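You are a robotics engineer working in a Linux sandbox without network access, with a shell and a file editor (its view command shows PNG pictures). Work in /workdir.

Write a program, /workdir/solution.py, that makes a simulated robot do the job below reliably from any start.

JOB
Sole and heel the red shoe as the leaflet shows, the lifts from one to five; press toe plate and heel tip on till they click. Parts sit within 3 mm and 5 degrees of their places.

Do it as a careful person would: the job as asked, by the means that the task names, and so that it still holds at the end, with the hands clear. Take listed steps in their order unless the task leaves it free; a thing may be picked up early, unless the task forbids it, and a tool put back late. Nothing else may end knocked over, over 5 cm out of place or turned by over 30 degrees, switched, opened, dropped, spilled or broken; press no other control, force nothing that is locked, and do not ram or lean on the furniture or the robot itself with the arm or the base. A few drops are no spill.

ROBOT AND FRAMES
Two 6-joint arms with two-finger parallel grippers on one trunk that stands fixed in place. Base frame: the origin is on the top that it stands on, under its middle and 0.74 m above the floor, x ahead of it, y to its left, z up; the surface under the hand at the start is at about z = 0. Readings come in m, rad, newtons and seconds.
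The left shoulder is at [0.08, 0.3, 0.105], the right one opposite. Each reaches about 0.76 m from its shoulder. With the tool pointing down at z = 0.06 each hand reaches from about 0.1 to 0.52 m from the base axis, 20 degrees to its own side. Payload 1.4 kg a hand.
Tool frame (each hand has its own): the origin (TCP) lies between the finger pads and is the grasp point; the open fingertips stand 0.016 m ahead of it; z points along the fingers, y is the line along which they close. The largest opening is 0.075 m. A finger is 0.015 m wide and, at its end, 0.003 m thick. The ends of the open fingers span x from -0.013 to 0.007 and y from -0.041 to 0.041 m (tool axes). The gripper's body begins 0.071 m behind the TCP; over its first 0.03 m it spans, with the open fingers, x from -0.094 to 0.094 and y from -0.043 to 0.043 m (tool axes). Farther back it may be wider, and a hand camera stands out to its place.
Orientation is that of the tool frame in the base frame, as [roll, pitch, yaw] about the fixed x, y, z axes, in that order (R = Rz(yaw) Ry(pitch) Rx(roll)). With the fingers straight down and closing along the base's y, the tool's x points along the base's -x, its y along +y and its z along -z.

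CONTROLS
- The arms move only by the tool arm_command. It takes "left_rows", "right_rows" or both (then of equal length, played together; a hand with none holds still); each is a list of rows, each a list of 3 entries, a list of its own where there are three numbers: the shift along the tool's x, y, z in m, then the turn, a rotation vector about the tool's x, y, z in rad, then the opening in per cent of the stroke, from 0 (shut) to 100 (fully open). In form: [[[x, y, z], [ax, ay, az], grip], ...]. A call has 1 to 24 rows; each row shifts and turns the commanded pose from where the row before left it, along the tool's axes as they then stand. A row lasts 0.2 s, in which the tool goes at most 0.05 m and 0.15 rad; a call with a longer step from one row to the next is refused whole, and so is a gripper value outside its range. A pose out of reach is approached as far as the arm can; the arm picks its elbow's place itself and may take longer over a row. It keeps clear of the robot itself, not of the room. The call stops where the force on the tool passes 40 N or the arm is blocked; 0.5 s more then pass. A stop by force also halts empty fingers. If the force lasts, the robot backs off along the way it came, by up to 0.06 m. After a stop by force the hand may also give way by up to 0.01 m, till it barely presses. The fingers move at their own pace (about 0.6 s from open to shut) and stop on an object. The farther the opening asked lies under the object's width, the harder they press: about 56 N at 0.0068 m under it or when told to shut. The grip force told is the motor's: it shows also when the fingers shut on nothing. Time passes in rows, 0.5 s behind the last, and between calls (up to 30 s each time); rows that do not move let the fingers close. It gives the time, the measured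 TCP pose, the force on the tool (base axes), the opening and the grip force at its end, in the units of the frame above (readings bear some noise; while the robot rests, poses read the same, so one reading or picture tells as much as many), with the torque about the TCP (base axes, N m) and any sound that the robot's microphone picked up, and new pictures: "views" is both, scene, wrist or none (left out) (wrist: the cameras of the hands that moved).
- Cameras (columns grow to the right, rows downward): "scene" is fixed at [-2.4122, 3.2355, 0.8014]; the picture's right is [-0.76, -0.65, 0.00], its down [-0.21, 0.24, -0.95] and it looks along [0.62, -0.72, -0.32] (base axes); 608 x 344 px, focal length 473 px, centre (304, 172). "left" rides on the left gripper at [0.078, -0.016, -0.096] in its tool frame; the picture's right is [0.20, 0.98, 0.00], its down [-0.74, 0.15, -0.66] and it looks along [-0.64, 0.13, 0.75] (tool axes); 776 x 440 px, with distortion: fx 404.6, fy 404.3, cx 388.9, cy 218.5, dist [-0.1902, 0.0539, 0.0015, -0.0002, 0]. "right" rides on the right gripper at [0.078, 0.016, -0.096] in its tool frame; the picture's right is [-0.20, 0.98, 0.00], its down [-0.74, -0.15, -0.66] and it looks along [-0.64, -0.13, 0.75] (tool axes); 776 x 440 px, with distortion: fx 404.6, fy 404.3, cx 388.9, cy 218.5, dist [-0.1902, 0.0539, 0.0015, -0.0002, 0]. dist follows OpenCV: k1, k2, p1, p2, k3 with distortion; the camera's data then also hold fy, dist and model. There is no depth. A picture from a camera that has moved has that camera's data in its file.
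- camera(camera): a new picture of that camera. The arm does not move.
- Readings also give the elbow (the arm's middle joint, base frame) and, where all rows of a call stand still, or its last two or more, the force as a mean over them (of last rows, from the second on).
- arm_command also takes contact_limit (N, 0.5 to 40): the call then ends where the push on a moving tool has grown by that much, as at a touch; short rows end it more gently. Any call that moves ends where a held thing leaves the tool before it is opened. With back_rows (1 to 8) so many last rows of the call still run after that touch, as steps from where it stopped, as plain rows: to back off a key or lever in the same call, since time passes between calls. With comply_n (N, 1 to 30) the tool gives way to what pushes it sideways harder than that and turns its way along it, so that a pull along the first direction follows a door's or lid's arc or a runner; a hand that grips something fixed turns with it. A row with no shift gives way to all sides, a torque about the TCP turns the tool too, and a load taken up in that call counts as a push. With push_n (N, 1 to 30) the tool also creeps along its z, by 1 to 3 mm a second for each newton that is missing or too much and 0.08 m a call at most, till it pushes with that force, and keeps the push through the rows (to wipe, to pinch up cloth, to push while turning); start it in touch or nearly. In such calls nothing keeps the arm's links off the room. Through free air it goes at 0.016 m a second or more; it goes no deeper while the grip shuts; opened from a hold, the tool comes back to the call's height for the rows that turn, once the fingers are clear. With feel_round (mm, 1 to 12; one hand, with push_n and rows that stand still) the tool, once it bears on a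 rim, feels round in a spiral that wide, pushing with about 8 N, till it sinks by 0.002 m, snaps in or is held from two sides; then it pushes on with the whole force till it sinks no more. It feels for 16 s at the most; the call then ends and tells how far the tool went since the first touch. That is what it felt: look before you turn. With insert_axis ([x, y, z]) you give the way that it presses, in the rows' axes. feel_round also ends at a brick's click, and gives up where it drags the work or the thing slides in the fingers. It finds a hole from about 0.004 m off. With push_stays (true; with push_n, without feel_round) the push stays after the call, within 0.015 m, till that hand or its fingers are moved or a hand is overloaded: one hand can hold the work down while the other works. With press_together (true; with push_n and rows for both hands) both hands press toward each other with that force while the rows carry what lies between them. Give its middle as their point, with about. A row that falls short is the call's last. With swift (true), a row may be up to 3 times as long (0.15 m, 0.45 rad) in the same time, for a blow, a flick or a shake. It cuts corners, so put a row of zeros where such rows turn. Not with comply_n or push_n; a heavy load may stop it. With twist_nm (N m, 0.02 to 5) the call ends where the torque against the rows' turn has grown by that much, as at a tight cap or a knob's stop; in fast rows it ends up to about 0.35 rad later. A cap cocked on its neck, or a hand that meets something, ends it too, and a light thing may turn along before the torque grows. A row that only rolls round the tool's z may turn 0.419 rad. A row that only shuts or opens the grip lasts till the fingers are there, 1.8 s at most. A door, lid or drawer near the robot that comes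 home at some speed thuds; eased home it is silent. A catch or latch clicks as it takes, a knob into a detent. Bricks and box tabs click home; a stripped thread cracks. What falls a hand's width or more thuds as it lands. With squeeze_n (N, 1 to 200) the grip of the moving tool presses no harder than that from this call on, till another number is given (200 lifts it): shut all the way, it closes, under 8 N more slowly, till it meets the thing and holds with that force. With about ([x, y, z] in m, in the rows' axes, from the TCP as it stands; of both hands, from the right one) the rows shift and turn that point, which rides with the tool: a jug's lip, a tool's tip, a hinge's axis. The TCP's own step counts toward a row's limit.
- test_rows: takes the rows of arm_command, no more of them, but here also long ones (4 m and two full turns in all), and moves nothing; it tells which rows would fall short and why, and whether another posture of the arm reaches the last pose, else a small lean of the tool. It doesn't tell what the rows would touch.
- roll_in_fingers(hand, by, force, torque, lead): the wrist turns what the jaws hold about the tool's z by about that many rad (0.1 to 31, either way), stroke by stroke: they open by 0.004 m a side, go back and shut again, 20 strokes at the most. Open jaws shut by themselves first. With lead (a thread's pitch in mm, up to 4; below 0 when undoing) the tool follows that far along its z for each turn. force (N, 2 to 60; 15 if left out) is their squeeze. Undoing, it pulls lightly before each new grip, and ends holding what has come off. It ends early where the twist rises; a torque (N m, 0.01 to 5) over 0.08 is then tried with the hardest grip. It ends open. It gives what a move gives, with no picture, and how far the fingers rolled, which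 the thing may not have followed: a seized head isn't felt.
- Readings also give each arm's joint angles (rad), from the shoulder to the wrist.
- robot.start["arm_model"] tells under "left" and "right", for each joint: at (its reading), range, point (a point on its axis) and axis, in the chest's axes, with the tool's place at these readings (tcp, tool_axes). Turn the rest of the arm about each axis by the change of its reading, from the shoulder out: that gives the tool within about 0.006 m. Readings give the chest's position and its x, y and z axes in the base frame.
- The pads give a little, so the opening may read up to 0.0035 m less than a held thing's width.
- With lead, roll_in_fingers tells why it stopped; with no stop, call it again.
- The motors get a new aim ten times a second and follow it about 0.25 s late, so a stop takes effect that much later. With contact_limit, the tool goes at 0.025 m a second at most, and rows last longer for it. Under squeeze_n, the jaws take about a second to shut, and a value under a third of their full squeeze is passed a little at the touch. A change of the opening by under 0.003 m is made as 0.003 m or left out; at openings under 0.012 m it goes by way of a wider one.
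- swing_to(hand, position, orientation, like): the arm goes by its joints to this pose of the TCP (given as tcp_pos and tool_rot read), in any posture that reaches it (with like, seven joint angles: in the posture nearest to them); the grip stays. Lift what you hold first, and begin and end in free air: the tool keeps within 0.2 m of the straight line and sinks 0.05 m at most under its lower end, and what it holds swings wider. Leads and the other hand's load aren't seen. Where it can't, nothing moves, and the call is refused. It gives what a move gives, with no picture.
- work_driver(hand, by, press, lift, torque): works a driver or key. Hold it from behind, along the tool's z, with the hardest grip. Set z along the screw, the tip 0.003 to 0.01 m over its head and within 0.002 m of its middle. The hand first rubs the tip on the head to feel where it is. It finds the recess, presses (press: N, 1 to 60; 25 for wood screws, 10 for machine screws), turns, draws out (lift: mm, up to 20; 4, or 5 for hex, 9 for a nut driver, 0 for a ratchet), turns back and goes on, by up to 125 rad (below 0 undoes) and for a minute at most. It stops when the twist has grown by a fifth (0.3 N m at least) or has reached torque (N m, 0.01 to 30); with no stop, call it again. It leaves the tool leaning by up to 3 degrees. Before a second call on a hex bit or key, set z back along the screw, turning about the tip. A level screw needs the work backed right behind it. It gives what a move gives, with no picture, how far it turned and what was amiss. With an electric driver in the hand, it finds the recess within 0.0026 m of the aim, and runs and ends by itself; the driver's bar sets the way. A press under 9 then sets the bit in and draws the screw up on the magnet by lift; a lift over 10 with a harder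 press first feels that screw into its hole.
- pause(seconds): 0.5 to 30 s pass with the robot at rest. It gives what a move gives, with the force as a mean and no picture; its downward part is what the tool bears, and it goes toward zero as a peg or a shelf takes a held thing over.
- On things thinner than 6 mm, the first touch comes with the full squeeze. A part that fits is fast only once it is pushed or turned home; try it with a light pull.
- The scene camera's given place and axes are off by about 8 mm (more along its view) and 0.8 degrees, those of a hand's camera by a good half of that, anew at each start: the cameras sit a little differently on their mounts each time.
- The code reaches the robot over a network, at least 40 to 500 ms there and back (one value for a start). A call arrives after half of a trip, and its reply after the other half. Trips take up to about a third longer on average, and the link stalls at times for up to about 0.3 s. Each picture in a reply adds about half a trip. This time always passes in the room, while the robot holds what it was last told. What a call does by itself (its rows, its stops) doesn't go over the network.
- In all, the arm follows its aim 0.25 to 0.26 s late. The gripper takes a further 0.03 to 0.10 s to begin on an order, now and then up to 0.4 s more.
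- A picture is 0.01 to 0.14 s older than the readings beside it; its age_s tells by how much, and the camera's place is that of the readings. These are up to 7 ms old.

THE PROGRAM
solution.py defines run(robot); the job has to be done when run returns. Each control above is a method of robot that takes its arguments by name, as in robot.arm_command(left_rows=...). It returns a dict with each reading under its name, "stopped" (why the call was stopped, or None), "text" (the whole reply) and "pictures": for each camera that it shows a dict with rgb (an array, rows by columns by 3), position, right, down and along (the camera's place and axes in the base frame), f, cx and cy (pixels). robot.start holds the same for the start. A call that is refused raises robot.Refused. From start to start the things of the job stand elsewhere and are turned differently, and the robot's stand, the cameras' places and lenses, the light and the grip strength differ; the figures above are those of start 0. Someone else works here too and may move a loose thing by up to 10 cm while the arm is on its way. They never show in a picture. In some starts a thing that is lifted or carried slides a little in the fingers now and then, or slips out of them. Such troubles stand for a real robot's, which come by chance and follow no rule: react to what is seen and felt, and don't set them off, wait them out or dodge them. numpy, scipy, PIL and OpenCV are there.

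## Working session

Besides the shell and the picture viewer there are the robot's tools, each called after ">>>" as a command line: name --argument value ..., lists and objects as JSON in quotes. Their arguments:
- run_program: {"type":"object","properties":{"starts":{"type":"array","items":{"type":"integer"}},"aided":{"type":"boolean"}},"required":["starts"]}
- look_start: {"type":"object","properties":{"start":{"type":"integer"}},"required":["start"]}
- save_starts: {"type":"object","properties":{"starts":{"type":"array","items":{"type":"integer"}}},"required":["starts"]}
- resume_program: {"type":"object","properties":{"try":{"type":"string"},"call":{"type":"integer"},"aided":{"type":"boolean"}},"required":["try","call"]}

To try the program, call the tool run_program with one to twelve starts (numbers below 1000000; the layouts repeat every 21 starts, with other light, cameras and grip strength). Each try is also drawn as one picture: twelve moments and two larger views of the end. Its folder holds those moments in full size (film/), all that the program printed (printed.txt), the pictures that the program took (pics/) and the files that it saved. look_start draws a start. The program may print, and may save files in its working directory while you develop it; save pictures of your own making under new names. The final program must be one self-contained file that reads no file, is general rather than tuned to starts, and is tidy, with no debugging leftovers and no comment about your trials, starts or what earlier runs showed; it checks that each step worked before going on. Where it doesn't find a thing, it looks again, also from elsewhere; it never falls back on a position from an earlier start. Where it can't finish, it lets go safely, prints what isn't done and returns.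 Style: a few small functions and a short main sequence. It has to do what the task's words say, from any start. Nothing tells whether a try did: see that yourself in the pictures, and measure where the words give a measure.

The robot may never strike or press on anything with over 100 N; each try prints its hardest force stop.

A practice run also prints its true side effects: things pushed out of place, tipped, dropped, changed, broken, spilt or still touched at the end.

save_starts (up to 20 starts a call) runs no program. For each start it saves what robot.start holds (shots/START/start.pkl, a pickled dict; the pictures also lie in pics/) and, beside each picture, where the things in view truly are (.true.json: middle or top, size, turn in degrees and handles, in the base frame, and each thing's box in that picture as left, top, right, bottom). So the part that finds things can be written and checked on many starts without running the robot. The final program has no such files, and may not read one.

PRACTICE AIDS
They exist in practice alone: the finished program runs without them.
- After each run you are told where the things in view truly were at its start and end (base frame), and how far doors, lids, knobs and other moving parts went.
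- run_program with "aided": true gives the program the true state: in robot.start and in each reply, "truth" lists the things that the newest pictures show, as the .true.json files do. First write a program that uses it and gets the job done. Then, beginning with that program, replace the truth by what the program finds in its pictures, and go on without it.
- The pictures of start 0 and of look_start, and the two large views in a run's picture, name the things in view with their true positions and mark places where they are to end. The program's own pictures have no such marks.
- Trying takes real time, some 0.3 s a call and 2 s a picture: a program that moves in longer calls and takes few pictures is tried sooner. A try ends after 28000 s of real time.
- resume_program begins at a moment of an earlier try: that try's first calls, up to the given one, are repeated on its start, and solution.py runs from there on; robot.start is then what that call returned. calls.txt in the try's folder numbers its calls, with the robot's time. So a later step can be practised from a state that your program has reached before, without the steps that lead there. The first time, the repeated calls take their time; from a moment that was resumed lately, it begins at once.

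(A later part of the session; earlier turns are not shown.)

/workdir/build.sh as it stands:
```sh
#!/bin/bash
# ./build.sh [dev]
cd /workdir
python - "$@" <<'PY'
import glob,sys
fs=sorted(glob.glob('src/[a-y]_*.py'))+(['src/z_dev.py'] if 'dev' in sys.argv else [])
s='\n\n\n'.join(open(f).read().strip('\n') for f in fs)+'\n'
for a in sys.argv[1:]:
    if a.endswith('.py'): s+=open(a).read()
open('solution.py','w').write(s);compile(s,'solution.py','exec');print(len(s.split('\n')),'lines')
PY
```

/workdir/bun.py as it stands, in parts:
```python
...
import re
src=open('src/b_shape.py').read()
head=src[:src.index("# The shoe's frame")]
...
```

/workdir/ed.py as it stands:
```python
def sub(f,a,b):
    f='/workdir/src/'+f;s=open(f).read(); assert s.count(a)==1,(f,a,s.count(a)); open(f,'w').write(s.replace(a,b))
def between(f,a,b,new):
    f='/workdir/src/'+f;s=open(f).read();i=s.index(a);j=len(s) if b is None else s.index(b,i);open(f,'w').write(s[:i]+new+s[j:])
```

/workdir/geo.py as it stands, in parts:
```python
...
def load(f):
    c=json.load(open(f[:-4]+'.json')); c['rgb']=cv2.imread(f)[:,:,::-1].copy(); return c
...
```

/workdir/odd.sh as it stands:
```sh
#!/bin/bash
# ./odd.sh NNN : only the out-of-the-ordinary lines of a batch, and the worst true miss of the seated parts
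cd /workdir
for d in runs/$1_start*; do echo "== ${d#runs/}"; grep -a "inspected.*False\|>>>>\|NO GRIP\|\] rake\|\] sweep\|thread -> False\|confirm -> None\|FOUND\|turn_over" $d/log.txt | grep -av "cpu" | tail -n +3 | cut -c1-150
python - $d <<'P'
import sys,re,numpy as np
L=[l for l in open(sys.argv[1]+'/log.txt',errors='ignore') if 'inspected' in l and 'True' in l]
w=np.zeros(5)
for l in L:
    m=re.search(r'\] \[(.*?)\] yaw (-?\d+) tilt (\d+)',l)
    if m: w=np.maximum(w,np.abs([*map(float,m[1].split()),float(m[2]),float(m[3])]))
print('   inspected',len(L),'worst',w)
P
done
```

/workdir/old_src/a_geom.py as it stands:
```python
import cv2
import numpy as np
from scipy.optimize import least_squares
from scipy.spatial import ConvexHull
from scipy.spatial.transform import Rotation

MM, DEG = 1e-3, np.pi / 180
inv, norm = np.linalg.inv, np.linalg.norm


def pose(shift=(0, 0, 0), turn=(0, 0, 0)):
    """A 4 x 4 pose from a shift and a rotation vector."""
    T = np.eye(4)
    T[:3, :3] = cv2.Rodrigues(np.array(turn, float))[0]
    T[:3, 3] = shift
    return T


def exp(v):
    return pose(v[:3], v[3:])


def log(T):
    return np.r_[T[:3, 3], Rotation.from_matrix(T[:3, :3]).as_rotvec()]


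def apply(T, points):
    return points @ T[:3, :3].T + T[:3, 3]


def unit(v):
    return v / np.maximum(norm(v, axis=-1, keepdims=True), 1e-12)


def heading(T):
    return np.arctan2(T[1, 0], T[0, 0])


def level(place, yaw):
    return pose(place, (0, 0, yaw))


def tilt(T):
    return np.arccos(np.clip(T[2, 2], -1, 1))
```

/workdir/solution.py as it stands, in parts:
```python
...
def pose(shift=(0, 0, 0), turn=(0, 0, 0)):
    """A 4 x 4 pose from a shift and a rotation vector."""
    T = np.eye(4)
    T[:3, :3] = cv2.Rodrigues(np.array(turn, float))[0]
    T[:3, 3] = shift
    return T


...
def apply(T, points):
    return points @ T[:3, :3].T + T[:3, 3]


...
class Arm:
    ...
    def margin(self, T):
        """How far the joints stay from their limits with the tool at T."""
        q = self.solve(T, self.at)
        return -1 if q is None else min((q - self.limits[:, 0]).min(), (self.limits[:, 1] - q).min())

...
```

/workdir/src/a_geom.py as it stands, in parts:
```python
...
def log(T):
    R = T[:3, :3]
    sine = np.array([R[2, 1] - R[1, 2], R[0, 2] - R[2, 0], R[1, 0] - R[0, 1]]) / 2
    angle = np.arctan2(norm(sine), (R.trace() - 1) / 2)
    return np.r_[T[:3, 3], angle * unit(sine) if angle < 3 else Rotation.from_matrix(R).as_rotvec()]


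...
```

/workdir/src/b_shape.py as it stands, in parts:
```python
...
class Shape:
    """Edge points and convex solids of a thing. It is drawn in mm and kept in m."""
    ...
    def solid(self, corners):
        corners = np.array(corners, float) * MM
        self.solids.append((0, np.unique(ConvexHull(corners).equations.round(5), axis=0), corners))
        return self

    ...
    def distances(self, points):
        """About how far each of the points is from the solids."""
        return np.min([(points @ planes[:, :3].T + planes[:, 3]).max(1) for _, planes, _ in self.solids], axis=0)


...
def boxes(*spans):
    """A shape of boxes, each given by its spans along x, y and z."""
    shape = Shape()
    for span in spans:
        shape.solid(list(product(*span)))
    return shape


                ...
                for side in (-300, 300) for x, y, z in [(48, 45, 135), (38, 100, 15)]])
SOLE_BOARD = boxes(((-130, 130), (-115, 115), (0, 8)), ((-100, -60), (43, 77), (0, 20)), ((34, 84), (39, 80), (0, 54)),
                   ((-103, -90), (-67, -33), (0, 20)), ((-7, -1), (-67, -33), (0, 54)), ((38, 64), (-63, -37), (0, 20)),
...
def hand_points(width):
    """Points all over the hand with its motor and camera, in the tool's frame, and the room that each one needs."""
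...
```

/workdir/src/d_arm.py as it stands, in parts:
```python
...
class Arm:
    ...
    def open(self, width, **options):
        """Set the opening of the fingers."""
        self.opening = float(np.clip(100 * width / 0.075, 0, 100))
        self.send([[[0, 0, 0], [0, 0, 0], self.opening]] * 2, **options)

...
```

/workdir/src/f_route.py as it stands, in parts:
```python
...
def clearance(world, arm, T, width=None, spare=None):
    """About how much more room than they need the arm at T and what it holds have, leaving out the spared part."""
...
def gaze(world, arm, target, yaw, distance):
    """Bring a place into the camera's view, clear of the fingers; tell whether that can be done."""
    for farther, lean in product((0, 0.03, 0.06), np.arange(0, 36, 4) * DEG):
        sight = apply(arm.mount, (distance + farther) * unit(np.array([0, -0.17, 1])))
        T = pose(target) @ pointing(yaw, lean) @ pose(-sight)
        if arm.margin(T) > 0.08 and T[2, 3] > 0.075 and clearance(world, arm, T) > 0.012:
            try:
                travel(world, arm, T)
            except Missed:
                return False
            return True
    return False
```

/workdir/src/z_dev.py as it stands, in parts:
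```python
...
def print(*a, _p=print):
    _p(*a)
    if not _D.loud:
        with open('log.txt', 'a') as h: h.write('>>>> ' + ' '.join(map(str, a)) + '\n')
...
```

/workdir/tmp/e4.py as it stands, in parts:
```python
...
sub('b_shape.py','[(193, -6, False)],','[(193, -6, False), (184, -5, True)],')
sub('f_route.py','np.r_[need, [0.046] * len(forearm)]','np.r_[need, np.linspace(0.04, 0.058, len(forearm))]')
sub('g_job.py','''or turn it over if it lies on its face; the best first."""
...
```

>>> resume_program --try "053_start99" --call 50 --aided true

```text
start 99: the program ran to its end; ended at 1825 s after 360 calls; force stops 2, the hardest at 44 N; side effects: none; picture: runs/055_start99/film.png
truly, at the start (base frame, m): cork filler middle [0.251, 0.295, 0.022], turned -83.0 degrees; leather sole middle [0.351, 0.362, 0.04], turned -83.0 degrees; heel lift middle [0.347, -0.151, 0.023], turned -101.0 degrees; heel lift middle [0.28, -0.045, 0.023], turned -101.0 degrees; heel lift middle [0.447, -0.077, 0.023], turned -101.0 degrees; heel lift middle [0.263, -0.137, 0.023], turned -101.0 degrees; heel lift middle [0.363, -0.063, 0.023], turned -101.0 degrees; rubber heel tip middle [0.43, -0.169, 0.023], turned -101.0 degrees; parts board middle [0.293, 0.355, 0.027], turned -83.0 degrees; leaflet middle [0.564, 0.243, 0.133], turned -83.0 degrees; parts board middle [0.354, -0.11, 0.01], turned -101.0 degrees
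truly, at the end (base frame, m): shank middle [0.329, 0.229, 0.013], turned 163.0 degrees; cork filler middle [0.25, 0.298, 0.022], turned -83.0 degrees; leather sole middle [0.351, 0.366, 0.04], turned -82.0 degrees; heel lift middle [0.28, -0.045, 0.023], turned -101.0 degrees; heel lift middle [0.447, -0.077, 0.023], turned -101.0 degrees; rubber heel tip middle [0.43, -0.169, 0.023], turned -101.0 degrees; parts board middle [0.292, 0.358, 0.027], turned -83.0 degrees; parts board middle [0.354, -0.11, 0.01], turned -101.0 degrees; leaflet middle [0.632, 0.252, 0.133], turned -90.0 degrees
FAILED the shank is not to be seen
cpu 1211
```

```bash
cd /workdir; grep -a -v "look \|confirm\|choose_\|advance\|seek\|rake shank" runs/055_start99/log.txt | cut -c1-170 | head -70; python - <<'P'
import pickle,numpy as np
L=pickle.load(open('runs/055_start99/log.pkl','rb'))
last=None
for i,(n,kw,r) in enumerate(L):
    t=r.get('truth')
    if not t: continue
    d=[(np.round(x['centre'],3).tolist(),round(x.get('yaw',0))) for x in t if 'leaflet' in x['name']]
    if d and d!=last:
        print(i,n,d,r.get('left_tcp_pos'),r.get('left_tool_rot'),r.get('right_tcp_pos')); last=d
P
```

```text
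[0 0s] recover
[2 76s] fit_part shank
[39 307s]   FOUND shank 1 [344.4 227.    7.5 -23.9 -25.9 169.2] truth [0.33, 0.227, 0.014] 28
[39 307s]   NO GRIP [344.4 227.    7.5 -23.9 -25.9 169.2]
[40 307s]   stroke left tilt 37 [0.3  0.23 0.03] [-0.03 -0.01  0.  ]
[75 471s]   FOUND shank 1 [344.1 227.1   7.  -28.7  -8.9 172.7] truth [0.327, 0.228, 0.013] 36
[75 471s]   NO GRIP [344.1 227.1   7.  -28.7  -8.9 172.7]
[84 471s]   stroke left tilt 34 [0.31 0.23 0.03] [-0.07 -0.06  0.  ]
[190 982s]    !! stopped in row 5 (left hand): the force on the tool passed its limit at 44  []
[191 988s]    !! stopped in row 24 (left hand): the force on the tool passed its limit at 40 []
>>>> FAILED the shank is not to be seen
>>>> cpu 1211
0 start [([0.564, 0.243, 0.133], -83)] [0.3285, 0.2681, 0.2025] [-2.953, -0.12, -1.487] [0.2631, -0.2993, 0.2151]
17 arm_command [([0.609, 0.815, 0.133], -90)] [0.2465, 0.5783, 0.1263] [3.11, 0.016, -1.688] [0.2626, -0.2989, 0.2151]
21 arm_command [([0.609, 0.815, 0.133], -90), ([0.564, 0.243, 0.133], -83)] [0.2601, 0.5803, 0.1266] [3.115, 0.019, -1.169] [0.2624, -0.2991, 0.2151]
22 camera [([0.609, 0.815, 0.133], -90)] None None None
25 arm_command [([0.564, 0.243, 0.133], -83)] [0.1875, 0.3484, 0.1213] [3.105, -0.007, -2.635] [0.2624, -0.2991, 0.2151]
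163 arm_command [([0.609, 0.815, 0.133], -90)] [0.2457, 0.5773, 0.1282] [3.105, 0.019, -1.69] [0.2624, -0.2976, 0.2146]
171 arm_command [([0.564, 0.243, 0.133], -83)] [0.2365, 0.3962, 0.2156] [3.14, 0.323, -2.656] [0.2623, -0.2976, 0.2146]
185 arm_command [([0.635, 0.253, 0.135], -90)] [0.5619, 0.3211, 0.1037] [-3.113, 0.37, -2.62] [0.2628, -0.2979, 0.2159]
187 arm_command [([0.637, 0.253, 0.136], -90), ([0.609, 0.815, 0.133], -90)] [0.5559, 0.3669, 0.0883] [3.107, 0.326, 2.986] [0.2628, -0.2979, 0.2159]
189 arm_command [([0.632, 0.253, 0.133], -90)] [0.4754, 0.273, 0.1794] [-3.012, 0.335, -2.122] [0.2628, -0.2979, 0.2159]
193 arm_command [([0.632, 0.252, 0.133], -90), ([0.609, 0.815, 0.133], -90)] [0.5476, 0.3913, 0.0992] [-3.091, 0.367, 2.492] [0.2631, -0.2984, 0.2161]
195 arm_command [([0.632, 0.252, 0.133], -90)] [0.2487, 0.4032, 0.1866] [-3.108, 0.375, -2.658] [0.2632, -0.2984, 0.2161]
215 arm_command [([0.609, 0.815, 0.133], -90)] [0.2538, 0.5595, 0.1267] [3.107, -0.002, -2.105] [0.2632, -0.2995, 0.2156]
219 arm_command [([0.632, 0.252, 0.133], -90)] [0.2388, 0.3953, 0.214] [3.14, 0.323, -2.628] [0.2631, -0.2994, 0.2156]
305 camera [([0.609, 0.815, 0.133], -90)] None None None
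310 arm_command [([0.632, 0.252, 0.133], -90)] [0.2371, 0.3973, 0.2155] [-3.135, 0.326, -2.646] [0.2637, -0.3001, 0.2162]
316 arm_command [([0.609, 0.815, 0.133], -90)] [0.2474, 0.6017, 0.1128] [3.103, 0.014, -1.642] [0.2634, -0.2994, 0.2172]
324 arm_command [([0.632, 0.252, 0.133], -90)] [0.2356, 0.3963, 0.2161] [-3.14, 0.323, -2.651] [0.2634, -0.2994, 0.2172]
330 arm_command [([0.609, 0.815, 0.133], -90)] [0.2873, 0.5536, 0.1232] [3.108, 0.012, -1.49] [0.2619, -0.2985, 0.2165]
342 arm_command [([0.632, 0.252, 0.133], -90)] [0.2386, 0.3956, 0.216] [-3.138, 0.324, -2.623] [0.262, -0.2985, 0.2167]
```

```bash
cd /workdir; awk -F'[][ ]' '$2>=176 && $2<=196' runs/055_start99/log.txt | cut -c1-170; ls runs/055_start99 | grep -a "^o1[789]" | tr '\n' ' '; python - <<'P'
import glob,json,numpy as np
for f in sorted(glob.glob('shots/*/pics/000_scene.true.json'),key=lambda f:int(f.split('/')[1])):
    T={}
    for g in glob.glob(f.replace('000_scene','*')):
        j=json.load(open(g)); j=j if isinstance(j,list) else j.get('things',j)
        for x in j: T[(x['name'],tuple(x.get('centre') or ()))]=x
    lf=[(x['centre'][:2],x['yaw']) for (n,_),x in T.items() if n=='leaflet']
    px=[x['centre'][:2] for (n,_),x in T.items() if n in('heel lift','rubber heel tip','shank','cork filler','leather sole','toe plate')]
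    print(f.split('/')[1],lf,max(px) if px else None)
P
```

```text
[176 893s]   look l sole:0.90/0.8/0.5 loc [-0.1 -0.4 -0. ] F [-5.1 -1.  -2.4] 
[179 915s]   look r shoe:0.85/0.7/0.3 lift1:0.92/0.9/1.2 lift2:0.97/1.0/0.9 lift3:0.92/0.8/1.4 lift5:0.82/0.7/1.0 heelt:0.98/1.0/0.6 loc [0.4 0.3 0.1] F [-4.2 -1.8 -0.9] 
[182 935s]   look l corkf:0.74/0.7/0.3 sole:0.87/0.7/0.7 loc [ 0.5 -0.1  0. ] F [1.  1.2 1.8] 
[184 952s]   look l sole:0.86/0.8/0.5 loc [ 0.1 -0.4  0.1] F [-3.6 -1.5 -1.8] 
[184 952s] confirm shank~
[186 972s]   look l  loc [0. 0. 0.] F [-10.1   0.   11.2] 
[188 975s]   look l  loc [0. 0. 0.] F [ 2.2 -0.4  9.4] 
[190 982s]    !! stopped in row 5 (left hand): the force on the tool passed its limit at 44  []
[191 988s]    !! stopped in row 24 (left hand): the force on the tool passed its limit at 40 []
[194 996s]   look l  loc [0. 0. 0.] F [-7.5  1.8 14. ] 
[194 996s]    confirm -> None
o170.jpg o173.jpg o176.jpg o179.jpg o182.jpg o184.jpg o186.jpg o188.jpg o194.jpg o197.jpg 0 [([0.577, 0.304], -87.0)] [0.52, -0.119]
1 [([0.61, 0.215], -93.0)] [0.499, -0.145]
2 [([0.612, 0.226], -89.0)] [0.536, -0.113]
3 [([0.599, 0.28], -89.0)] [0.439, -0.162]
4 [([0.621, 0.104], -92.0)] [0.449, -0.078]
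5 [([0.547, 0.242], -89.0)] [0.341, 0.355]
6 [([0.571, 0.149], -94.0)] [0.36, -0.127]
7 [([0.562, 0.273], -89.0)] [0.372, 0.407]
8 [([0.61, 0.225], -88.0)] [0.444, -0.139]
9 [([0.62, 0.254], -90.0)] [0.451, -0.184]
10 [([0.563, 0.151], -89.0)] [0.33, 0.358]
11 [([0.609, 0.173], -90.0)] [0.385, 0.421]
12 [([0.558, 0.222], -96.0)] [0.518, -0.164]
13 [([0.622, 0.236], -88.0)] [0.384, 0.41]
14 [([0.614, 0.186], -88.0)] [0.469, -0.125]
15 [([0.564, 0.243], -83.0)] [0.447, -0.077]
16 [([0.625, 0.188], -89.0)] [0.426, 0.43]
17 [([0.606, 0.208], -88.0)] [0.404, -0.18]
18 [([0.597, 0.234], -88.0)] [0.552, -0.101]
19 [([0.581, 0.234], -84.0)] [0.42, -0.171]
```

```bash
cd /workdir; python - <<'P'
import cv2,numpy as np
ims=[cv2.imread(f'runs/055_start99/o{n:03d}.jpg') for n in (184,186,188,194)]
cv2.imwrite('tmp/m.png',cv2.resize(np.vstack([np.hstack(ims[:2]),np.hstack(ims[2:])]),None,fx=.75,fy=.75,interpolation=cv2.INTER_AREA))
P
cat src/a_geom.py
```

```text
"""Sole and heel the red shoe.

The hand cameras fit edge models of the shoe, the parts and the fingers. All sightings together calibrate the
arms as the work goes on. The left hand sets every part; the right hand brings it those that it cannot reach.
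"""
from collections import Counter, namedtuple
from contextlib import suppress
from functools import lru_cache
from itertools import combinations, product
from types import SimpleNamespace

import cv2
import numpy as np
from scipy.linalg import block_diag
from scipy.spatial import ConvexHull
from scipy.spatial.transform import Rotation

MM, DEG = 1e-3, np.pi / 180
inv, norm = np.linalg.inv, np.linalg.norm


class Failed(Exception):
    """A step that could not be done."""


class Missed(Failed):
    """A step went wrong in a way that another try can make good."""


# ---------------------------------------------------------------- poses

def pose(shift=(0, 0, 0), turn=(0, 0, 0)):
    """A 4 x 4 pose from a shift and a rotation vector."""
    T = np.eye(4)
    T[:3, :3] = cv2.Rodrigues(np.array(turn, float))[0]
    T[:3, 3] = shift
    return T


def exp(v):
    return pose(v[:3], v[3:])


def log(T):
    R = T[:3, :3]
    sine = np.array([R[2, 1] - R[1, 2], R[0, 2] - R[2, 0], R[1, 0] - R[0, 1]]) / 2
    angle = np.arctan2(norm(sine), (R.trace() - 1) / 2)
    return np.r_[T[:3, 3], angle * unit(sine) if angle < 3 else Rotation.from_matrix(R).as_rotvec()]


def adjoint(T):
    """Carries a small motion from the frame T into the frame that T is given in."""
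    (x, y, z), A = T[:3, 3], np.zeros((6, 6))
    A[:3, :3] = A[3:, 3:] = T[:3, :3]
    A[:3, 3:] = np.array([[0, -z, y], [z, 0, -x], [-y, x, 0]]) @ T[:3, :3]
    return A


def apply(T, points):
    return points @ T[:3, :3].T + T[:3, 3]


def unit(v):
    return v / np.maximum(norm(v, axis=-1, keepdims=True), 1e-12)


def level(place, yaw):
    return pose(place, (0, 0, yaw))


def up(height):
    return pose((0, 0, height))


def heading(T):
    return np.arctan2(T[1, 0], T[0, 0])


def tilt(T):
    return np.arccos(np.clip(T[2, 2], -1, 1))


def pointing(yaw, lean):
    """The tool pointing down, its camera facing along yaw and its fingers leaning forward by lean."""
    return level((0, 0, 0), yaw) @ pose(turn=(0, np.pi - lean, 0))


def spread(shift, turn):
    """Six sizes of a motion, from mm and degrees."""
    return np.r_[np.broadcast_to(shift, 3) * MM, np.broadcast_to(turn, 3) * DEG]
```

View /workdir/tmp/m.png

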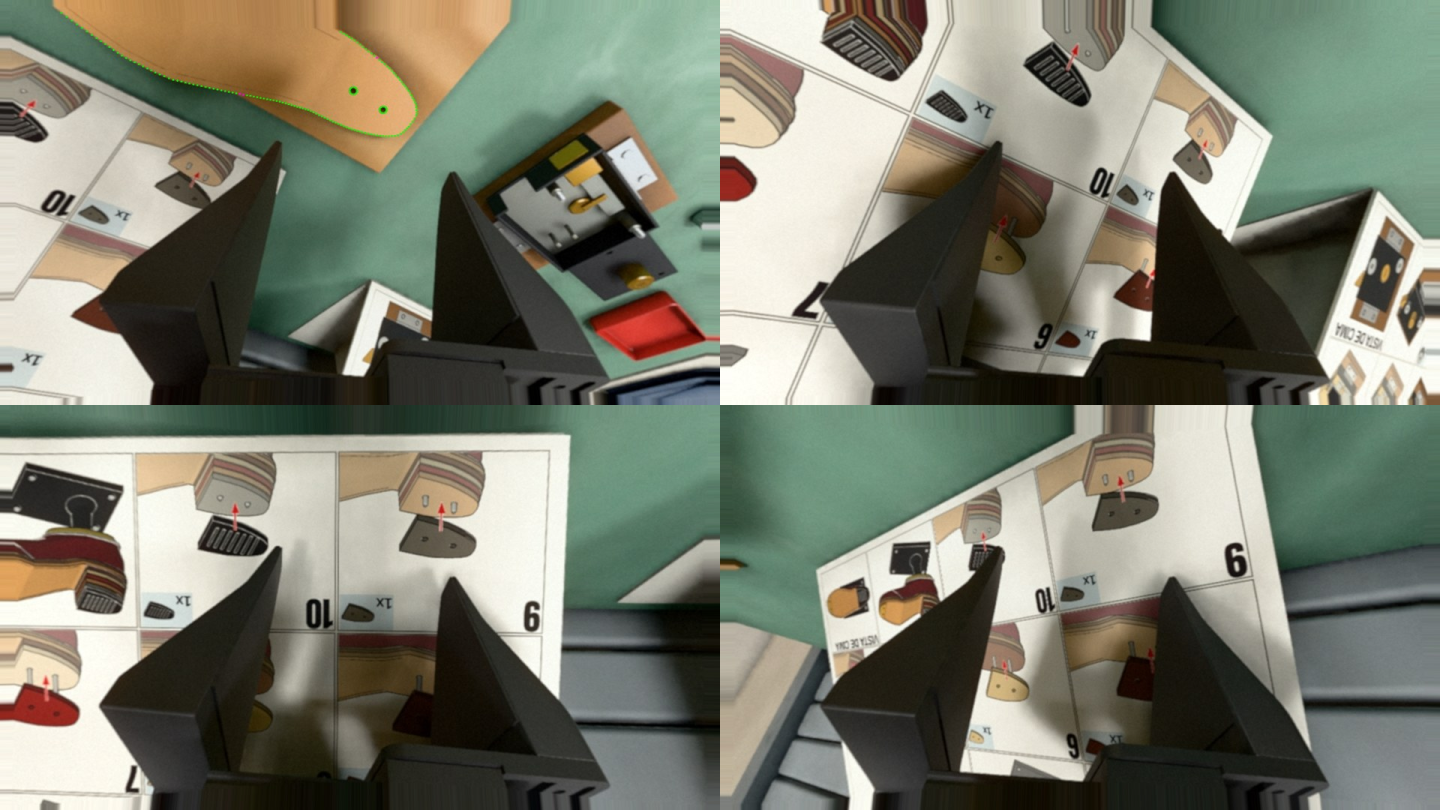

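```bash
cd /workdir; python - <<'P'
from ed import *
sub('b_shape.py','''SOLE_BOARD = boxes(''','''BACKDROP = Shape().solid([(x, y, z) for (x, z), y in product([(445, 0), (580, 270), (750, 0)], (-20, 900))])
SOLE_BOARD = boxes(''')
sub('f_route.py','''    """Bring a place into the camera's view, clear of the fingers; tell whether that can be done."""
''','''    """Bring a place into the camera's view, keeping short of the backdrop of leaflets; tell whether that can be done."""
''')
sub('f_route.py','''        if arm.margin(T) > 0.08 and T[2, 3] > 0.075 and clearance(world, arm, T) > 0.012:
''','''        free = T[2, 3] > 0.075 and BACKDROP.distances(apply(T, hand_points(0.075)[0])).min() > 0
        if free and arm.margin(T) > 0.08 and clearance(world, arm, T) > 0.012:
''')
P
./build.sh; cat > tmp/bd.py <<'P'
import runpy,numpy as np,pickle,glob
G=runpy.run_path('solution.py'); globals().update(G)
P=hand_points(0.075)[0]
for d in sorted(glob.glob('runs/04[07]_start*')+glob.glob('runs/053_start*')):
    try: L=pickle.load(open(d+'/log.pkl','rb'))
    except Exception as e: print(d,'no log'); continue
    worst=(9,);
    for i,(n,kw,r) in enumerate(L):
        for h in 'left','right':
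            if n=='arm_command' and h+'_rows' in kw:
                T=pose(r[h+'_tcp_pos'],Rotation.from_euler('xyz',r[h+'_tool_rot']).as_rotvec())
                v=BACKDROP.distances(apply(T,P)).min()
                worst=min(worst,(round(v,3),i,h,r[h+'_tcp_pos']))
    print(d,worst)
P
python tmp/bd.py
```

```text
1725 lines
runs/040_start71 (np.float64(-0.007), 219, 'left', [0.4239, 0.4584, 0.0449])
runs/040_start72 (np.float64(-0.018), 163, 'left', [0.4381, 0.4341, 0.044])
runs/040_start73 (np.float64(0.069), 157, 'left', [0.3392, 0.395, 0.0493])
runs/040_start74 (np.float64(0.032), 118, 'left', [0.3809, 0.4519, 0.0414])
runs/040_start75 (np.float64(-0.028), 369, 'right', [0.4905, -0.07, 0.0401])
runs/040_start76 (np.float64(0.008), 178, 'left', [0.3417, 0.258, 0.0349])
runs/040_start77 (np.float64(0.036), 364, 'right', [0.4412, -0.1336, 0.1018])
runs/040_start78 (np.float64(0.0), 423, 'right', [0.4461, -0.0712, 0.0544])
runs/047_start88 (np.float64(-0.005), 364, 'right', [0.4482, -0.069, 0.0548])
runs/047_start89 (np.float64(0.069), 171, 'left', [0.3422, 0.399, 0.0462])
runs/047_start90 (np.float64(0.071), 352, 'right', [0.3373, -0.055, 0.0421])
runs/047_start91 (np.float64(0.032), 134, 'left', [0.3738, 0.4424, 0.0433])
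runs/047_start92 (np.float64(-0.007), 121, 'left', [0.423, 0.458, 0.0439])
runs/047_start93 (np.float64(-0.019), 193, 'left', [0.439, 0.433, 0.0433])
runs/047_start94 (np.float64(0.07), 162, 'left', [0.3393, 0.3944, 0.0494])
runs/047_start95 (np.float64(0.033), 133, 'left', [0.38, 0.4529, 0.0418])
runs/053_start100 (np.float64(-0.004), 154, 'left', [0.4236, 0.4673, 0.0444])
runs/053_start101 (np.float64(-0.007), 141, 'left', [0.3878, 0.3857, 0.0425])
runs/053_start96 (np.float64(-0.028), 640, 'right', [0.4895, -0.0707, 0.0383])
runs/053_start97 (np.float64(0.03), 397, 'left', [0.341, 0.26, 0.0326])
runs/053_start98 (np.float64(0.036), 407, 'right', [0.4686, -0.1181, 0.0506])
runs/053_start99 (np.float64(-0.064), 79, 'left', [0.4499, 0.2478, 0.0437])
```

```bash
cd /workdir; cat ex18.py; ./build.sh dev ex18.py
```

```text
_fit=fit_part
def fit_part(world,part):
    if _D.rng is None:
        s=world.left.robot.start;_D.rng=np.random.default_rng(int(abs(s['left_tcp_pos'][2])*1e4+s['pictures']['left']['f']*100))
    _D.inject,_D.drops=.45,int(_D.rng.random()<(.25 if part is SOLE else .55))
    return _fit(world,part)
1876 lines
```

>>> run_program --starts '[102,103,105,106,107,108]' --aided true

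```text
start 102: the program ran to its end; ended at 1451 s after 922 calls; force stops 0; side effects: none; picture: runs/056_start102/film.png
truly, at the start (base frame, m): shank middle [0.301, 0.426, 0.039], turned -95.0 degrees; leather sole middle [0.405, 0.365, 0.04], turned -95.0 degrees; heel lift middle [0.448, -0.169, 0.023], turned -104.0 degrees; heel lift middle [0.387, -0.059, 0.023], turned -104.0 degrees; heel lift middle [0.552, -0.101, 0.023], turned -104.0 degrees; heel lift middle [0.365, -0.15, 0.023], turned -104.0 degrees; heel lift middle [0.469, -0.082, 0.023], turned -104.0 degrees; rubber heel tip middle [0.529, -0.192, 0.023], turned -104.0 degrees; parts board middle [0.346, 0.37, 0.027], turned -95.0 degrees; leaflet middle [0.597, 0.234, 0.133], turned -88.0 degrees; parts board middle [0.458, -0.128, 0.01], turned -104.0 degrees
truly, at the end (base frame, m): leather sole middle [0.339, 0.115, 0.139], turned -90.0 degrees; heel lift middle [0.341, 0.2, 0.127], turned -90.0 degrees; heel lift middle [0.341, 0.198, 0.133], turned -90.0 degrees; heel lift middle [0.341, 0.198, 0.139], turned -90.0 degrees; heel lift middle [0.341, 0.198, 0.145], turned -90.0 degrees; heel lift middle [0.341, 0.197, 0.151], turned -90.0 degrees; toe plate middle [0.336, 0.014, 0.16], turned -90.0 degrees; rubber heel tip middle [0.341, 0.196, 0.158], turned -90.0 degrees; parts board middle [0.346, 0.37, 0.027], turned -95.0 degrees; parts board middle [0.458, -0.128, 0.01], turned -104.0 degrees; leaflet middle [0.597, 0.234, 0.133], turned -88.0 degrees
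The shank slipped from the fingers.
The cork filler slipped from the fingers.
The lift 3 slipped from the fingers.
The heel tip slipped from the fingers.
cpu 431

start 103: the program ran to its end; ended at 824 s after 690 calls; force stops 0; side effects: none; picture: runs/056_start103/film.png
truly, at the start (base frame, m): cork filler middle [0.243, 0.337, 0.022], turned -100.0 degrees; leather sole middle [0.358, 0.371, 0.04], turned -100.0 degrees; heel lift middle [0.243, -0.091, 0.023], turned -85.0 degrees; heel lift middle [0.413, -0.077, 0.023], turned -85.0 degrees; heel lift middle [0.251, -0.184, 0.023], turned -85.0 degrees; heel lift middle [0.328, -0.086, 0.023], turned -85.0 degrees; rubber heel tip middle [0.42, -0.171, 0.023], turned -85.0 degrees; parts board middle [0.3, 0.381, 0.027], turned -100.0 degrees; leaflet middle [0.581, 0.234, 0.133], turned -84.0 degrees; parts board middle [0.332, -0.133, 0.01], turned -85.0 degrees
truly, at the end (base frame, m): leather sole middle [0.339, 0.115, 0.139], turned -90.0 degrees; heel lift middle [0.341, 0.2, 0.127], turned -90.0 degrees; heel lift middle [0.341, 0.199, 0.133], turned -90.0 degrees; heel lift middle [0.341, 0.198, 0.139], turned -90.0 degrees; heel lift middle [0.341, 0.198, 0.145], turned -90.0 degrees; heel lift middle [0.341, 0.197, 0.151], turned -90.0 degrees; toe plate middle [0.336, 0.014, 0.16], turned -90.0 degrees; rubber heel tip middle [0.341, 0.196, 0.158], turned -89.0 degrees; parts board middle [0.3, 0.381, 0.027], turned -100.0 degrees; parts board middle [0.332, -0.133, 0.01], turned -85.0 degrees; leaflet middle [0.581, 0.234, 0.133], turned -84.0 degrees
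The cork filler slipped from the fingers.
cpu 163

start 105: the program ran to its end; ended at 1395 s after 912 calls; force stops 0; side effects: none; picture: runs/056_start105/film.png
truly, at the start (base frame, m): leather sole middle [0.345, 0.419, 0.04], turned -74.0 degrees; heel lift middle [0.423, -0.196, 0.023], turned -99.0 degrees; heel lift middle [0.52, -0.119, 0.023], turned -99.0 degrees; heel lift middle [0.436, -0.107, 0.023], turned -99.0 degrees; rubber heel tip middle [0.506, -0.212, 0.023], turned -99.0 degrees; leaflet middle [0.577, 0.304, 0.133], turned -87.0 degrees; parts board middle [0.289, 0.402, 0.027], turned -74.0 degrees; parts board middle [0.429, -0.155, 0.01], turned -99.0 degrees
truly, at the end (base frame, m): leather sole middle [0.339, 0.115, 0.139], turned -90.0 degrees; heel lift middle [0.341, 0.199, 0.127], turned -90.0 degrees; heel lift middle [0.341, 0.198, 0.133], turned -90.0 degrees; heel lift middle [0.341, 0.198, 0.139], turned -90.0 degrees; heel lift middle [0.341, 0.198, 0.145], turned -90.0 degrees; heel lift middle [0.341, 0.197, 0.151], turned -90.0 degrees; toe plate middle [0.336, 0.014, 0.16], turned -90.0 degrees; rubber heel tip middle [0.341, 0.196, 0.158], turned -90.0 degrees; parts board middle [0.289, 0.402, 0.027], turned -74.0 degrees; parts board middle [0.324, -0.123, 0.01], turned -92.0 degrees; leaflet middle [0.577, 0.304, 0.133], turned -87.0 degrees
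The shank slipped from the fingers.
The lift 2 slipped from the fingers.
The lift 3 slipped from the fingers.
The heel tip slipped from the fingers.
cpu 353

start 106: the program ran to its end; ended at 910 s after 754 calls; force stops 0; side effects: none; picture: runs/056_start106/film.png
truly, at the start (base frame, m): cork filler middle [0.309, 0.328, 0.022], turned -76.0 degrees; leather sole middle [0.401, 0.406, 0.04], turned -76.0 degrees; heel lift middle [0.386, -0.195, 0.023], turned -113.0 degrees; heel lift middle [0.343, -0.077, 0.023], turned -113.0 degrees; heel lift middle [0.499, -0.145, 0.023], turned -113.0 degrees; heel lift middle [0.421, -0.112, 0.023], turned -113.0 degrees; toe plate middle [0.323, 0.269, 0.022], turned -76.0 degrees; rubber heel tip middle [0.463, -0.231, 0.023], turned -113.0 degrees; parts board middle [0.344, 0.392, 0.027], turned -76.0 degrees; parts board middle [0.402, -0.157, 0.01], turned -113.0 degrees; leaflet middle [0.61, 0.215, 0.133], turned -93.0 degrees
truly, at the end (base frame, m): leather sole middle [0.339, 0.115, 0.139], turned -90.0 degrees; heel lift middle [0.341, 0.2, 0.127], turned -90.0 degrees; heel lift middle [0.341, 0.199, 0.133], turned -90.0 degrees; heel lift middle [0.341, 0.198, 0.139], turned -90.0 degrees; heel lift middle [0.341, 0.197, 0.145], turned -90.0 degrees; heel lift middle [0.341, 0.197, 0.151], turned -89.0 degrees; toe plate middle [0.336, 0.014, 0.16], turned -90.0 degrees; rubber heel tip middle [0.341, 0.196, 0.158], turned -90.0 degrees; parts board middle [0.344, 0.392, 0.027], turned -76.0 degrees; parts board middle [0.402, -0.157, 0.01], turned -113.0 degrees; leaflet middle [0.61, 0.215, 0.133], turned -93.0 degrees
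The lift 1 is not where it was.
The lift 1 slipped from the fingers.
The lift 3 slipped from the fingers.
cpu 189

start 107: the program ran to its end; ended at 1888 s after 1183 calls; force stops 0; side effects: none; picture: runs/056_start107/film.png
truly, at the start (base frame, m): leather sole middle [0.393, 0.405, 0.04], turned -102.0 degrees; heel lift middle [0.44, -0.192, 0.023], turned -98.0 degrees; heel lift middle [0.368, -0.09, 0.023], turned -98.0 degrees; heel lift middle [0.536, -0.113, 0.023], turned -98.0 degrees; heel lift middle [0.355, -0.183, 0.023], turned -98.0 degrees; heel lift middle [0.452, -0.103, 0.023], turned -98.0 degrees; rubber heel tip middle [0.524, -0.206, 0.023], turned -98.0 degrees; parts board middle [0.335, 0.418, 0.027], turned -102.0 degrees; parts board middle [0.445, -0.151, 0.01], turned -98.0 degrees; leaflet middle [0.612, 0.226, 0.133], turned -89.0 degrees
truly, at the end (base frame, m): leather sole middle [0.339, 0.115, 0.139], turned -90.0 degrees; heel lift middle [0.341, 0.2, 0.127], turned -90.0 degrees; heel lift middle [0.341, 0.199, 0.133], turned -90.0 degrees; heel lift middle [0.341, 0.199, 0.139], turned -90.0 degrees; heel lift middle [0.341, 0.198, 0.145], turned -90.0 degrees; heel lift middle [0.341, 0.197, 0.151], turned -90.0 degrees; toe plate middle [0.336, 0.014, 0.16], turned -90.0 degrees; rubber heel tip middle [0.341, 0.196, 0.158], turned -90.0 degrees; parts board middle [0.335, 0.418, 0.027], turned -102.0 degrees; parts board middle [0.445, -0.151, 0.01], turned -98.0 degrees; leaflet middle [0.612, 0.226, 0.133], turned -89.0 degrees
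The toe plate slipped from the fingers.
cpu 620

start 108: the program ran to its end; ended at 1080 s after 786 calls; force stops 0; side effects: none; picture: runs/056_start108/film.png
truly, at the start (base frame, m): leather sole middle [0.376, 0.371, 0.04], turned -111.0 degrees; heel lift middle [0.439, -0.162, 0.023], turned -122.0 degrees; heel lift middle [0.366, -0.119, 0.023], turned -122.0 degrees; rubber heel tip middle [0.389, -0.242, 0.023], turned -122.0 degrees; parts board middle [0.321, 0.392, 0.027], turned -111.0 degrees; leaflet middle [0.599, 0.28, 0.133], turned -89.0 degrees; parts board middle [0.341, -0.159, 0.01], turned -122.0 degrees
truly, at the end (base frame, m): leather sole middle [0.339, 0.115, 0.139], turned -90.0 degrees; heel lift middle [0.341, 0.2, 0.127], turned -90.0 degrees; heel lift middle [0.341, 0.199, 0.133], turned -90.0 degrees; heel lift middle [0.341, 0.198, 0.139], turned -90.0 degrees; heel lift middle [0.341, 0.198, 0.145], turned -90.0 degrees; heel lift middle [0.341, 0.197, 0.151], turned -90.0 degrees; toe plate middle [0.336, 0.014, 0.16], turned -90.0 degrees; rubber heel tip middle [0.341, 0.196, 0.158], turned -89.0 degrees; parts board middle [0.321, 0.392, 0.027], turned -111.0 degrees; parts board middle [0.341, -0.159, 0.01], turned -122.0 degrees; leaflet middle [0.599, 0.28, 0.133], turned -89.0 degrees
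The sole slipped from the fingers.
The lift 4 is not where it was.
The lift 4 slipped from the fingers.
The lift 5 slipped from the fingers.
The heel tip slipped from the fingers.
cpu 292
```

```bash
cd /workdir; python - <<'P'
import pickle,numpy as np
L=pickle.load(open('runs/056_start105/log.pkl','rb'))
last=None
for i,(n,kw,r) in enumerate(L):
    t=r.get('truth')
    if not t: continue
    d=[(np.round(x['centre'],3).tolist(),round(x.get('yaw',0))) for x in t if 'board' in x['name'] and x['centre'][1]<0.1]
    if d and d!=last:
        print(i,n,[k for k in kw if k.endswith('rows')],d,r.get('left_tcp_pos'),r.get('right_tcp_pos'),r.get('right_ft_force')); last=d
P
./odd.sh 056 | cut -c1-140 | head -120
```

```text
0 start [] [([0.429, -0.155, 0.01], -99)] [0.3987, 0.2977, 0.1265] [0.3995, -0.2972, 0.1309] [-0.9, 0.1, -0.4]
595 arm_command ['right_rows'] [([0.43, -0.154, 0.01], -99)] [0.2351, 0.396, 0.2182] [0.4315, -0.1457, 0.0537] [-0.8, -0.5, 6.2]
596 arm_command ['right_rows'] [([0.392, -0.125, 0.01], -95)] [0.2351, 0.396, 0.2182] [0.3803, -0.1122, 0.05] [4.1, -1.4, 6.4]
597 arm_command ['right_rows'] [([0.376, -0.118, 0.01], -94)] [0.2351, 0.396, 0.2182] [0.3621, -0.1037, 0.0493] [3.7, -0.8, 8.1]
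598 arm_command ['right_rows'] [([0.368, -0.118, 0.01], -94)] [0.2351, 0.396, 0.2182] [0.3557, -0.1039, 0.0518] [1.6, 1.2, 3.7]
599 arm_command ['right_rows'] [([0.324, -0.124, 0.01], -92)] [0.2351, 0.396, 0.2182] [0.3101, -0.1104, 0.0531] [0.8, -2.5, 2.4]
853 arm_command ['right_rows'] [([0.324, -0.123, 0.01], -92)] [0.2392, 0.3946, 0.2147] [0.3651, -0.1789, 0.0284] [-2.6, -1.4, 0.6]
== 056_start102
>>>> The shank slipped from the fingers.
[69 130s]   FOUND shank 1 [369.  351.3   9.4  19.2  17.2 -92.7] truth [0.375, 0.333, 0.015] 23
[69 130s]   NO GRIP [369.  351.3   9.4  19.2  17.2 -92.7]
[69 130s] rake shank
[99 200s]    confirm -> None
[109 241s]   FOUND cork filler -1 [126.8 413.2   1.7   0.2  -0.1 -15.9] truth [0.133, 0.409, 0.002] 180
[116 276s]   FOUND shank 1 [319.9 394.6   9.2  14.6  20.  -69. ] truth [0.333, 0.377, 0.015] 23
[214 375s]   NO GRIP [125.9 412.2   1.8  -0.1   0.1 -15.4]
[214 375s] rake cork filler~
[277 436s]    confirm -> None
[284 471s]   FOUND cork filler -1 [181.8 424.4   0.4   0.2   0.1 -14.9] truth [0.189, 0.42, 0.002] 180
[298 485s] turn_over left
>>>> The cork filler slipped from the fingers.
[316 555s]    confirm -> None
[329 633s]   FOUND cork filler -1 [254.  291.1  17.8  -3.3  33.8 155.1] truth [0.261, 0.29, 0.019] 155
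[343 648s] turn_over left
>>>> The lift 3 slipped from the fingers.
[686 1120s]   FOUND lift 3 1 [194.8 104.6   0.1   0.1  -0.2 -98.6] truth [0.201, 0.103, 0.003] 0
>>>> The heel tip slipped from the fingers.
[881 1396s]   FOUND heel tip 1 [209.3 136.3  -0.6   0.    0.2 -89. ] truth [0.215, 0.135, 0.003] 0
   inspected 12 worst [0.9 0.6 0.8 0.  0. ]
== 056_start103
>>>> The cork filler slipped from the fingers.
[131 177s]   FOUND cork filler 1 [ 237.4  100.8    1.1    0.2    0.  -104.3] truth [0.24, 0.103, 0.002] 0
   inspected 12 worst [0.6 0.6 0.8 1.  0. ]
== 056_start105
>>>> The shank slipped from the fingers.
[68 122s]    confirm -> None
[80 168s]    confirm -> None
[93 242s]   FOUND shank -1 [154.2 236.4   7.1  14.4 -15.3  83.4] truth [0.166, 0.247, 0.003] 161
[126 263s] turn_over left
>>>> The lift 2 slipped from the fingers.
[472 726s]   FOUND lift 2 -1 [242.4 194.5   1.4  -0.3  -0.2  91.9] truth [0.254, 0.193, 0.003] 180
[486 744s] turn_over left
>>>> The lift 3 slipped from the fingers.
[581 903s]   FOUND lift 3 1 [ 417.8 -152.9   16.9   28.5    9.5  -97.9] truth [0.431, -0.156, 0.022] 22
[581 903s]   NO GRIP [ 417.8 -152.9   16.9   28.5    9.5  -97.9]
[581 903s] rake lift 3
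[609 960s]    confirm -> None
[616 989s]   FOUND lift 4 1 [ 224.3 -162.    22.1    0.1   -0.1  -93.1] truth [0.239, -0.165, 0.023] 0
[623 1006s]   FOUND lift 3 1 [ 305.8 -116.9   22.    18.8   18.6  -85. ] truth [0.32, -0.12, 0.022] 23
>>>> The heel tip slipped from the fingers.
[839 1299s]   FOUND heel tip 1 [ 349.9 -184.5    8.4    0.1    0.3  -92.7] truth [0.363, -0.185, 0.011] 0
   inspected 12 worst [0.9 1.6 0.8 0.  0. ]
== 056_start106
>>>> The lift 1 is not where it was.
[265 302s]   FOUND lift 1 1 [ 386.8 -192.7   20.6    0.1   -0.2 -113.1] truth [0.386, -0.195, 0.023] 0
>>>> The lift 1 slipped from the fingers.
[292 343s]   FOUND lift 1 1 [ 312.9 -162.    26.3    0.1   -0.4 -112. ] truth [0.312, -0.164, 0.029] 0
>>>> The lift 3 slipped from the fingers.
[471 561s]   FOUND lift 3 1 [ 237.7  -15.     0.9   -0.1    0.1 -138.3] truth [0.238, -0.016, 0.003] 0
   inspected 12 worst [0.8 0.6 0.8 1.  0. ]
== 056_start107
[87 114s]    confirm -> None
[94 144s]   FOUND cork filler 1 [ 261.1  371.2   17.    -0.    -0.2 -102.8] truth [0.276, 0.376, 0.022] 0
>>>> The toe plate slipped from the fingers.
[238 300s]   FOUND toe plate -1 [223.3  79.5  -2.5  -0.    0.   18.3] truth [0.23, 0.085, 0.002] 180
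[252 312s] turn_over left
[707 869s]   NO GRIP [ 199.3  118.9   -3.2   -0.1   -0.  -100. ]
[707 869s] rake heel tip
[734 934s]   FOUND heel tip 1 [198.7 118.6  -3.7  -0.   -0.1 -99.8] truth [0.206, 0.126, 0.003] 0
[734 934s]   NO GRIP [198.7 118.6  -3.7  -0.   -0.1 -99.8]
[734 934s] rake heel tip
[775 999s]   FOUND heel tip 1 [ 198.3  118.1   -2.8    0.     0.1 -100. ] truth [0.206, 0.126, 0.003] 0
[775 999s]   NO GRIP [ 198.3  118.1   -2.8    0.     0.1 -100. ]
[775 999s] rake heel tip
[825 1064s]   FOUND heel tip 1 [ 198.4  117.2   -3.2    0.    -0.  -100.1] truth [0.206, 0.125, 0.003] 0
[825 1064s]   NO GRIP [ 198.4  117.2   -3.2    0.    -0.  -100.1]
[825 1064s] rake heel tip
[847 1126s]   FOUND heel tip 1 [ 198.9  116.6   -3.4   -0.    -0.1 -100.2] truth [0.206, 0.125, 0.003] 0
[847 1126s]   NO GRIP [ 198.9  116.6   -3.4   -0.    -0.1 -100.2]
[847 1126s] rake heel tip
[869 1189s]   FOUND heel tip 1 [ 198.7  114.9   -3.4    0.    -0.  -100.1] truth [0.206, 0.123, 0.003] 0
[869 1189s]   NO GRIP [ 198.7  114.9   -3.4    0.    -0.  -100.1]
[869 1189s] rake heel tip
[891 1252s]   FOUND heel tip 1 [ 199.8  111.3   -3.1    0.     0.  -100.1] truth [0.207, 0.119, 0.003] 0
[891 1252s]   NO GRIP [ 199.8  111.3   -3.1    0.     0.  -100.1]
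[891 1252s] rake heel tip
[913 1316s]   FOUND heel tip 1 [ 200.1  110.6   -3.1    0.    -0.  -100.3] truth [0.207, 0.118, 0.003] 0
[913 1316s]   NO GRIP [ 200.1  110.6   -3.1    0.    -0.  -100.3]
[913 1316s] rake heel tip
[939 1379s]   FOUND heel tip 1 [ 200.4  110.3   -3.4   -0.    -0.  -100.3] truth [0.207, 0.118, 0.003] 0
[939 1379s]   NO GRIP [ 200.4  110.3   -3.4   -0.    -0.  -100.3]
[939 1379s] rake heel tip
[961 1442s]   FOUND heel tip 1 [ 200.2  109.    -3.4    0.     0.  -100.5] truth [0.207, 0.117, 0.003] 0
[961 1442s]   NO GRIP [ 200.2  109.    -3.4    0.     0.  -100.5]
[961 1442s] rake heel tip
[983 1506s]   FOUND heel tip 1 [ 200.   107.1   -2.9    0.     0.  -100.2] truth [0.207, 0.115, 0.003] 0
[983 1506s]   NO GRIP [ 200.   107.1   -2.9    0.     0.  -100.2]
[983 1506s] rake heel tip
[1007 1573s]   FOUND heel tip 1 [ 199.7  105.9   -2.8    0.     0.1 -100.3] truth [0.207, 0.114, 0.003] 0
[1007 1573s]   NO GRIP [ 199.7  105.9   -2.8    0.     0.1 -100.3]
[1007 1573s] rake heel tip
[1048 1641s]   FOUND heel tip 1 [ 199.8  105.7   -3.1   -0.     0.  -100.4] truth [0.207, 0.114, 0.003] 0
[1048 1641s]   NO GRIP [ 199.8  105.7   -3.1   -0.     0.  -100.4]
[1048 1641s] rake heel tip
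[1090 1704s]   FOUND heel tip 1 [ 201.1  103.2   -3.1    0.    -0.  -101. ] truth [0.208, 0.111, 0.003] 0
[1090 1704s]   NO GRIP [ 201.1  103.2   -3.1    0.    -0.  -101. ]
[1090 1704s] rake heel tip
[1112 1770s]   FOUND heel tip 1 [ 200.8  102.5   -3.2    0.     0.1 -101.7] truth [0.208, 0.11, 0.003] 0
[1112 1770s]   NO GRIP [ 200.8  102.5   -3.2    0.     0.1 -101.7]
[1112 1770s] rake heel tip
[1134 1833s]   FOUND heel tip 1 [ 200.2  101.1   -2.5    0.     0.2 -102.6] truth [0.207, 0.109, 0.003] 0
   inspected 12 worst [0.7 0.4 0.8 0.  0. ]
== 056_start108
>>>> The sole slipped from the fingers.
[137 191s]   FOUND sole 1 [ 309.6  388.8   17.9    4.4   21.4 -110.2] truth [0.306, 0.356, 0.021] 19
>>>> The lift 4 is not where it was.
[477 616s]   FOUND lift 4 1 [250.9 111.2   0.9   0.   -0.  -98.4] truth [0.261, 0.112, 0.003] 0
[477 616s]   NO GRIP [250.9 111.2   0.9   0.   -0.  -98.4]
[477 616s] rake lift 4
[527 707s]   FOUND lift 4 1 [179.3  80.4   0.6  -0.1  -0.2 -96.9] truth [0.19, 0.083, 0.003] 0
>>>> The lift 4 slipped from the fingers.
[551 754s]   FOUND lift 4 1 [177.1  75.    0.9  -0.1  -0.  -96.2] truth [0.187, 0.077, 0.003] 0
>>>> The lift 5 slipped from the fingers.
[642 880s]   FOUND lift 5 1 [ 194.8   91.8    0.3    0.1    0.1 -102.1] truth [0.205, 0.094, 0.003] 0
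>>>> The heel tip slipped from the fingers.
[711 988s]   FOUND heel tip 1 [174.1  52.7  -0.7  -0.   -0.1 -28.9] truth [0.185, 0.054, 0.003] 0
   inspected 12 worst [1.1 0.4 0.8 1.  0. ]
```

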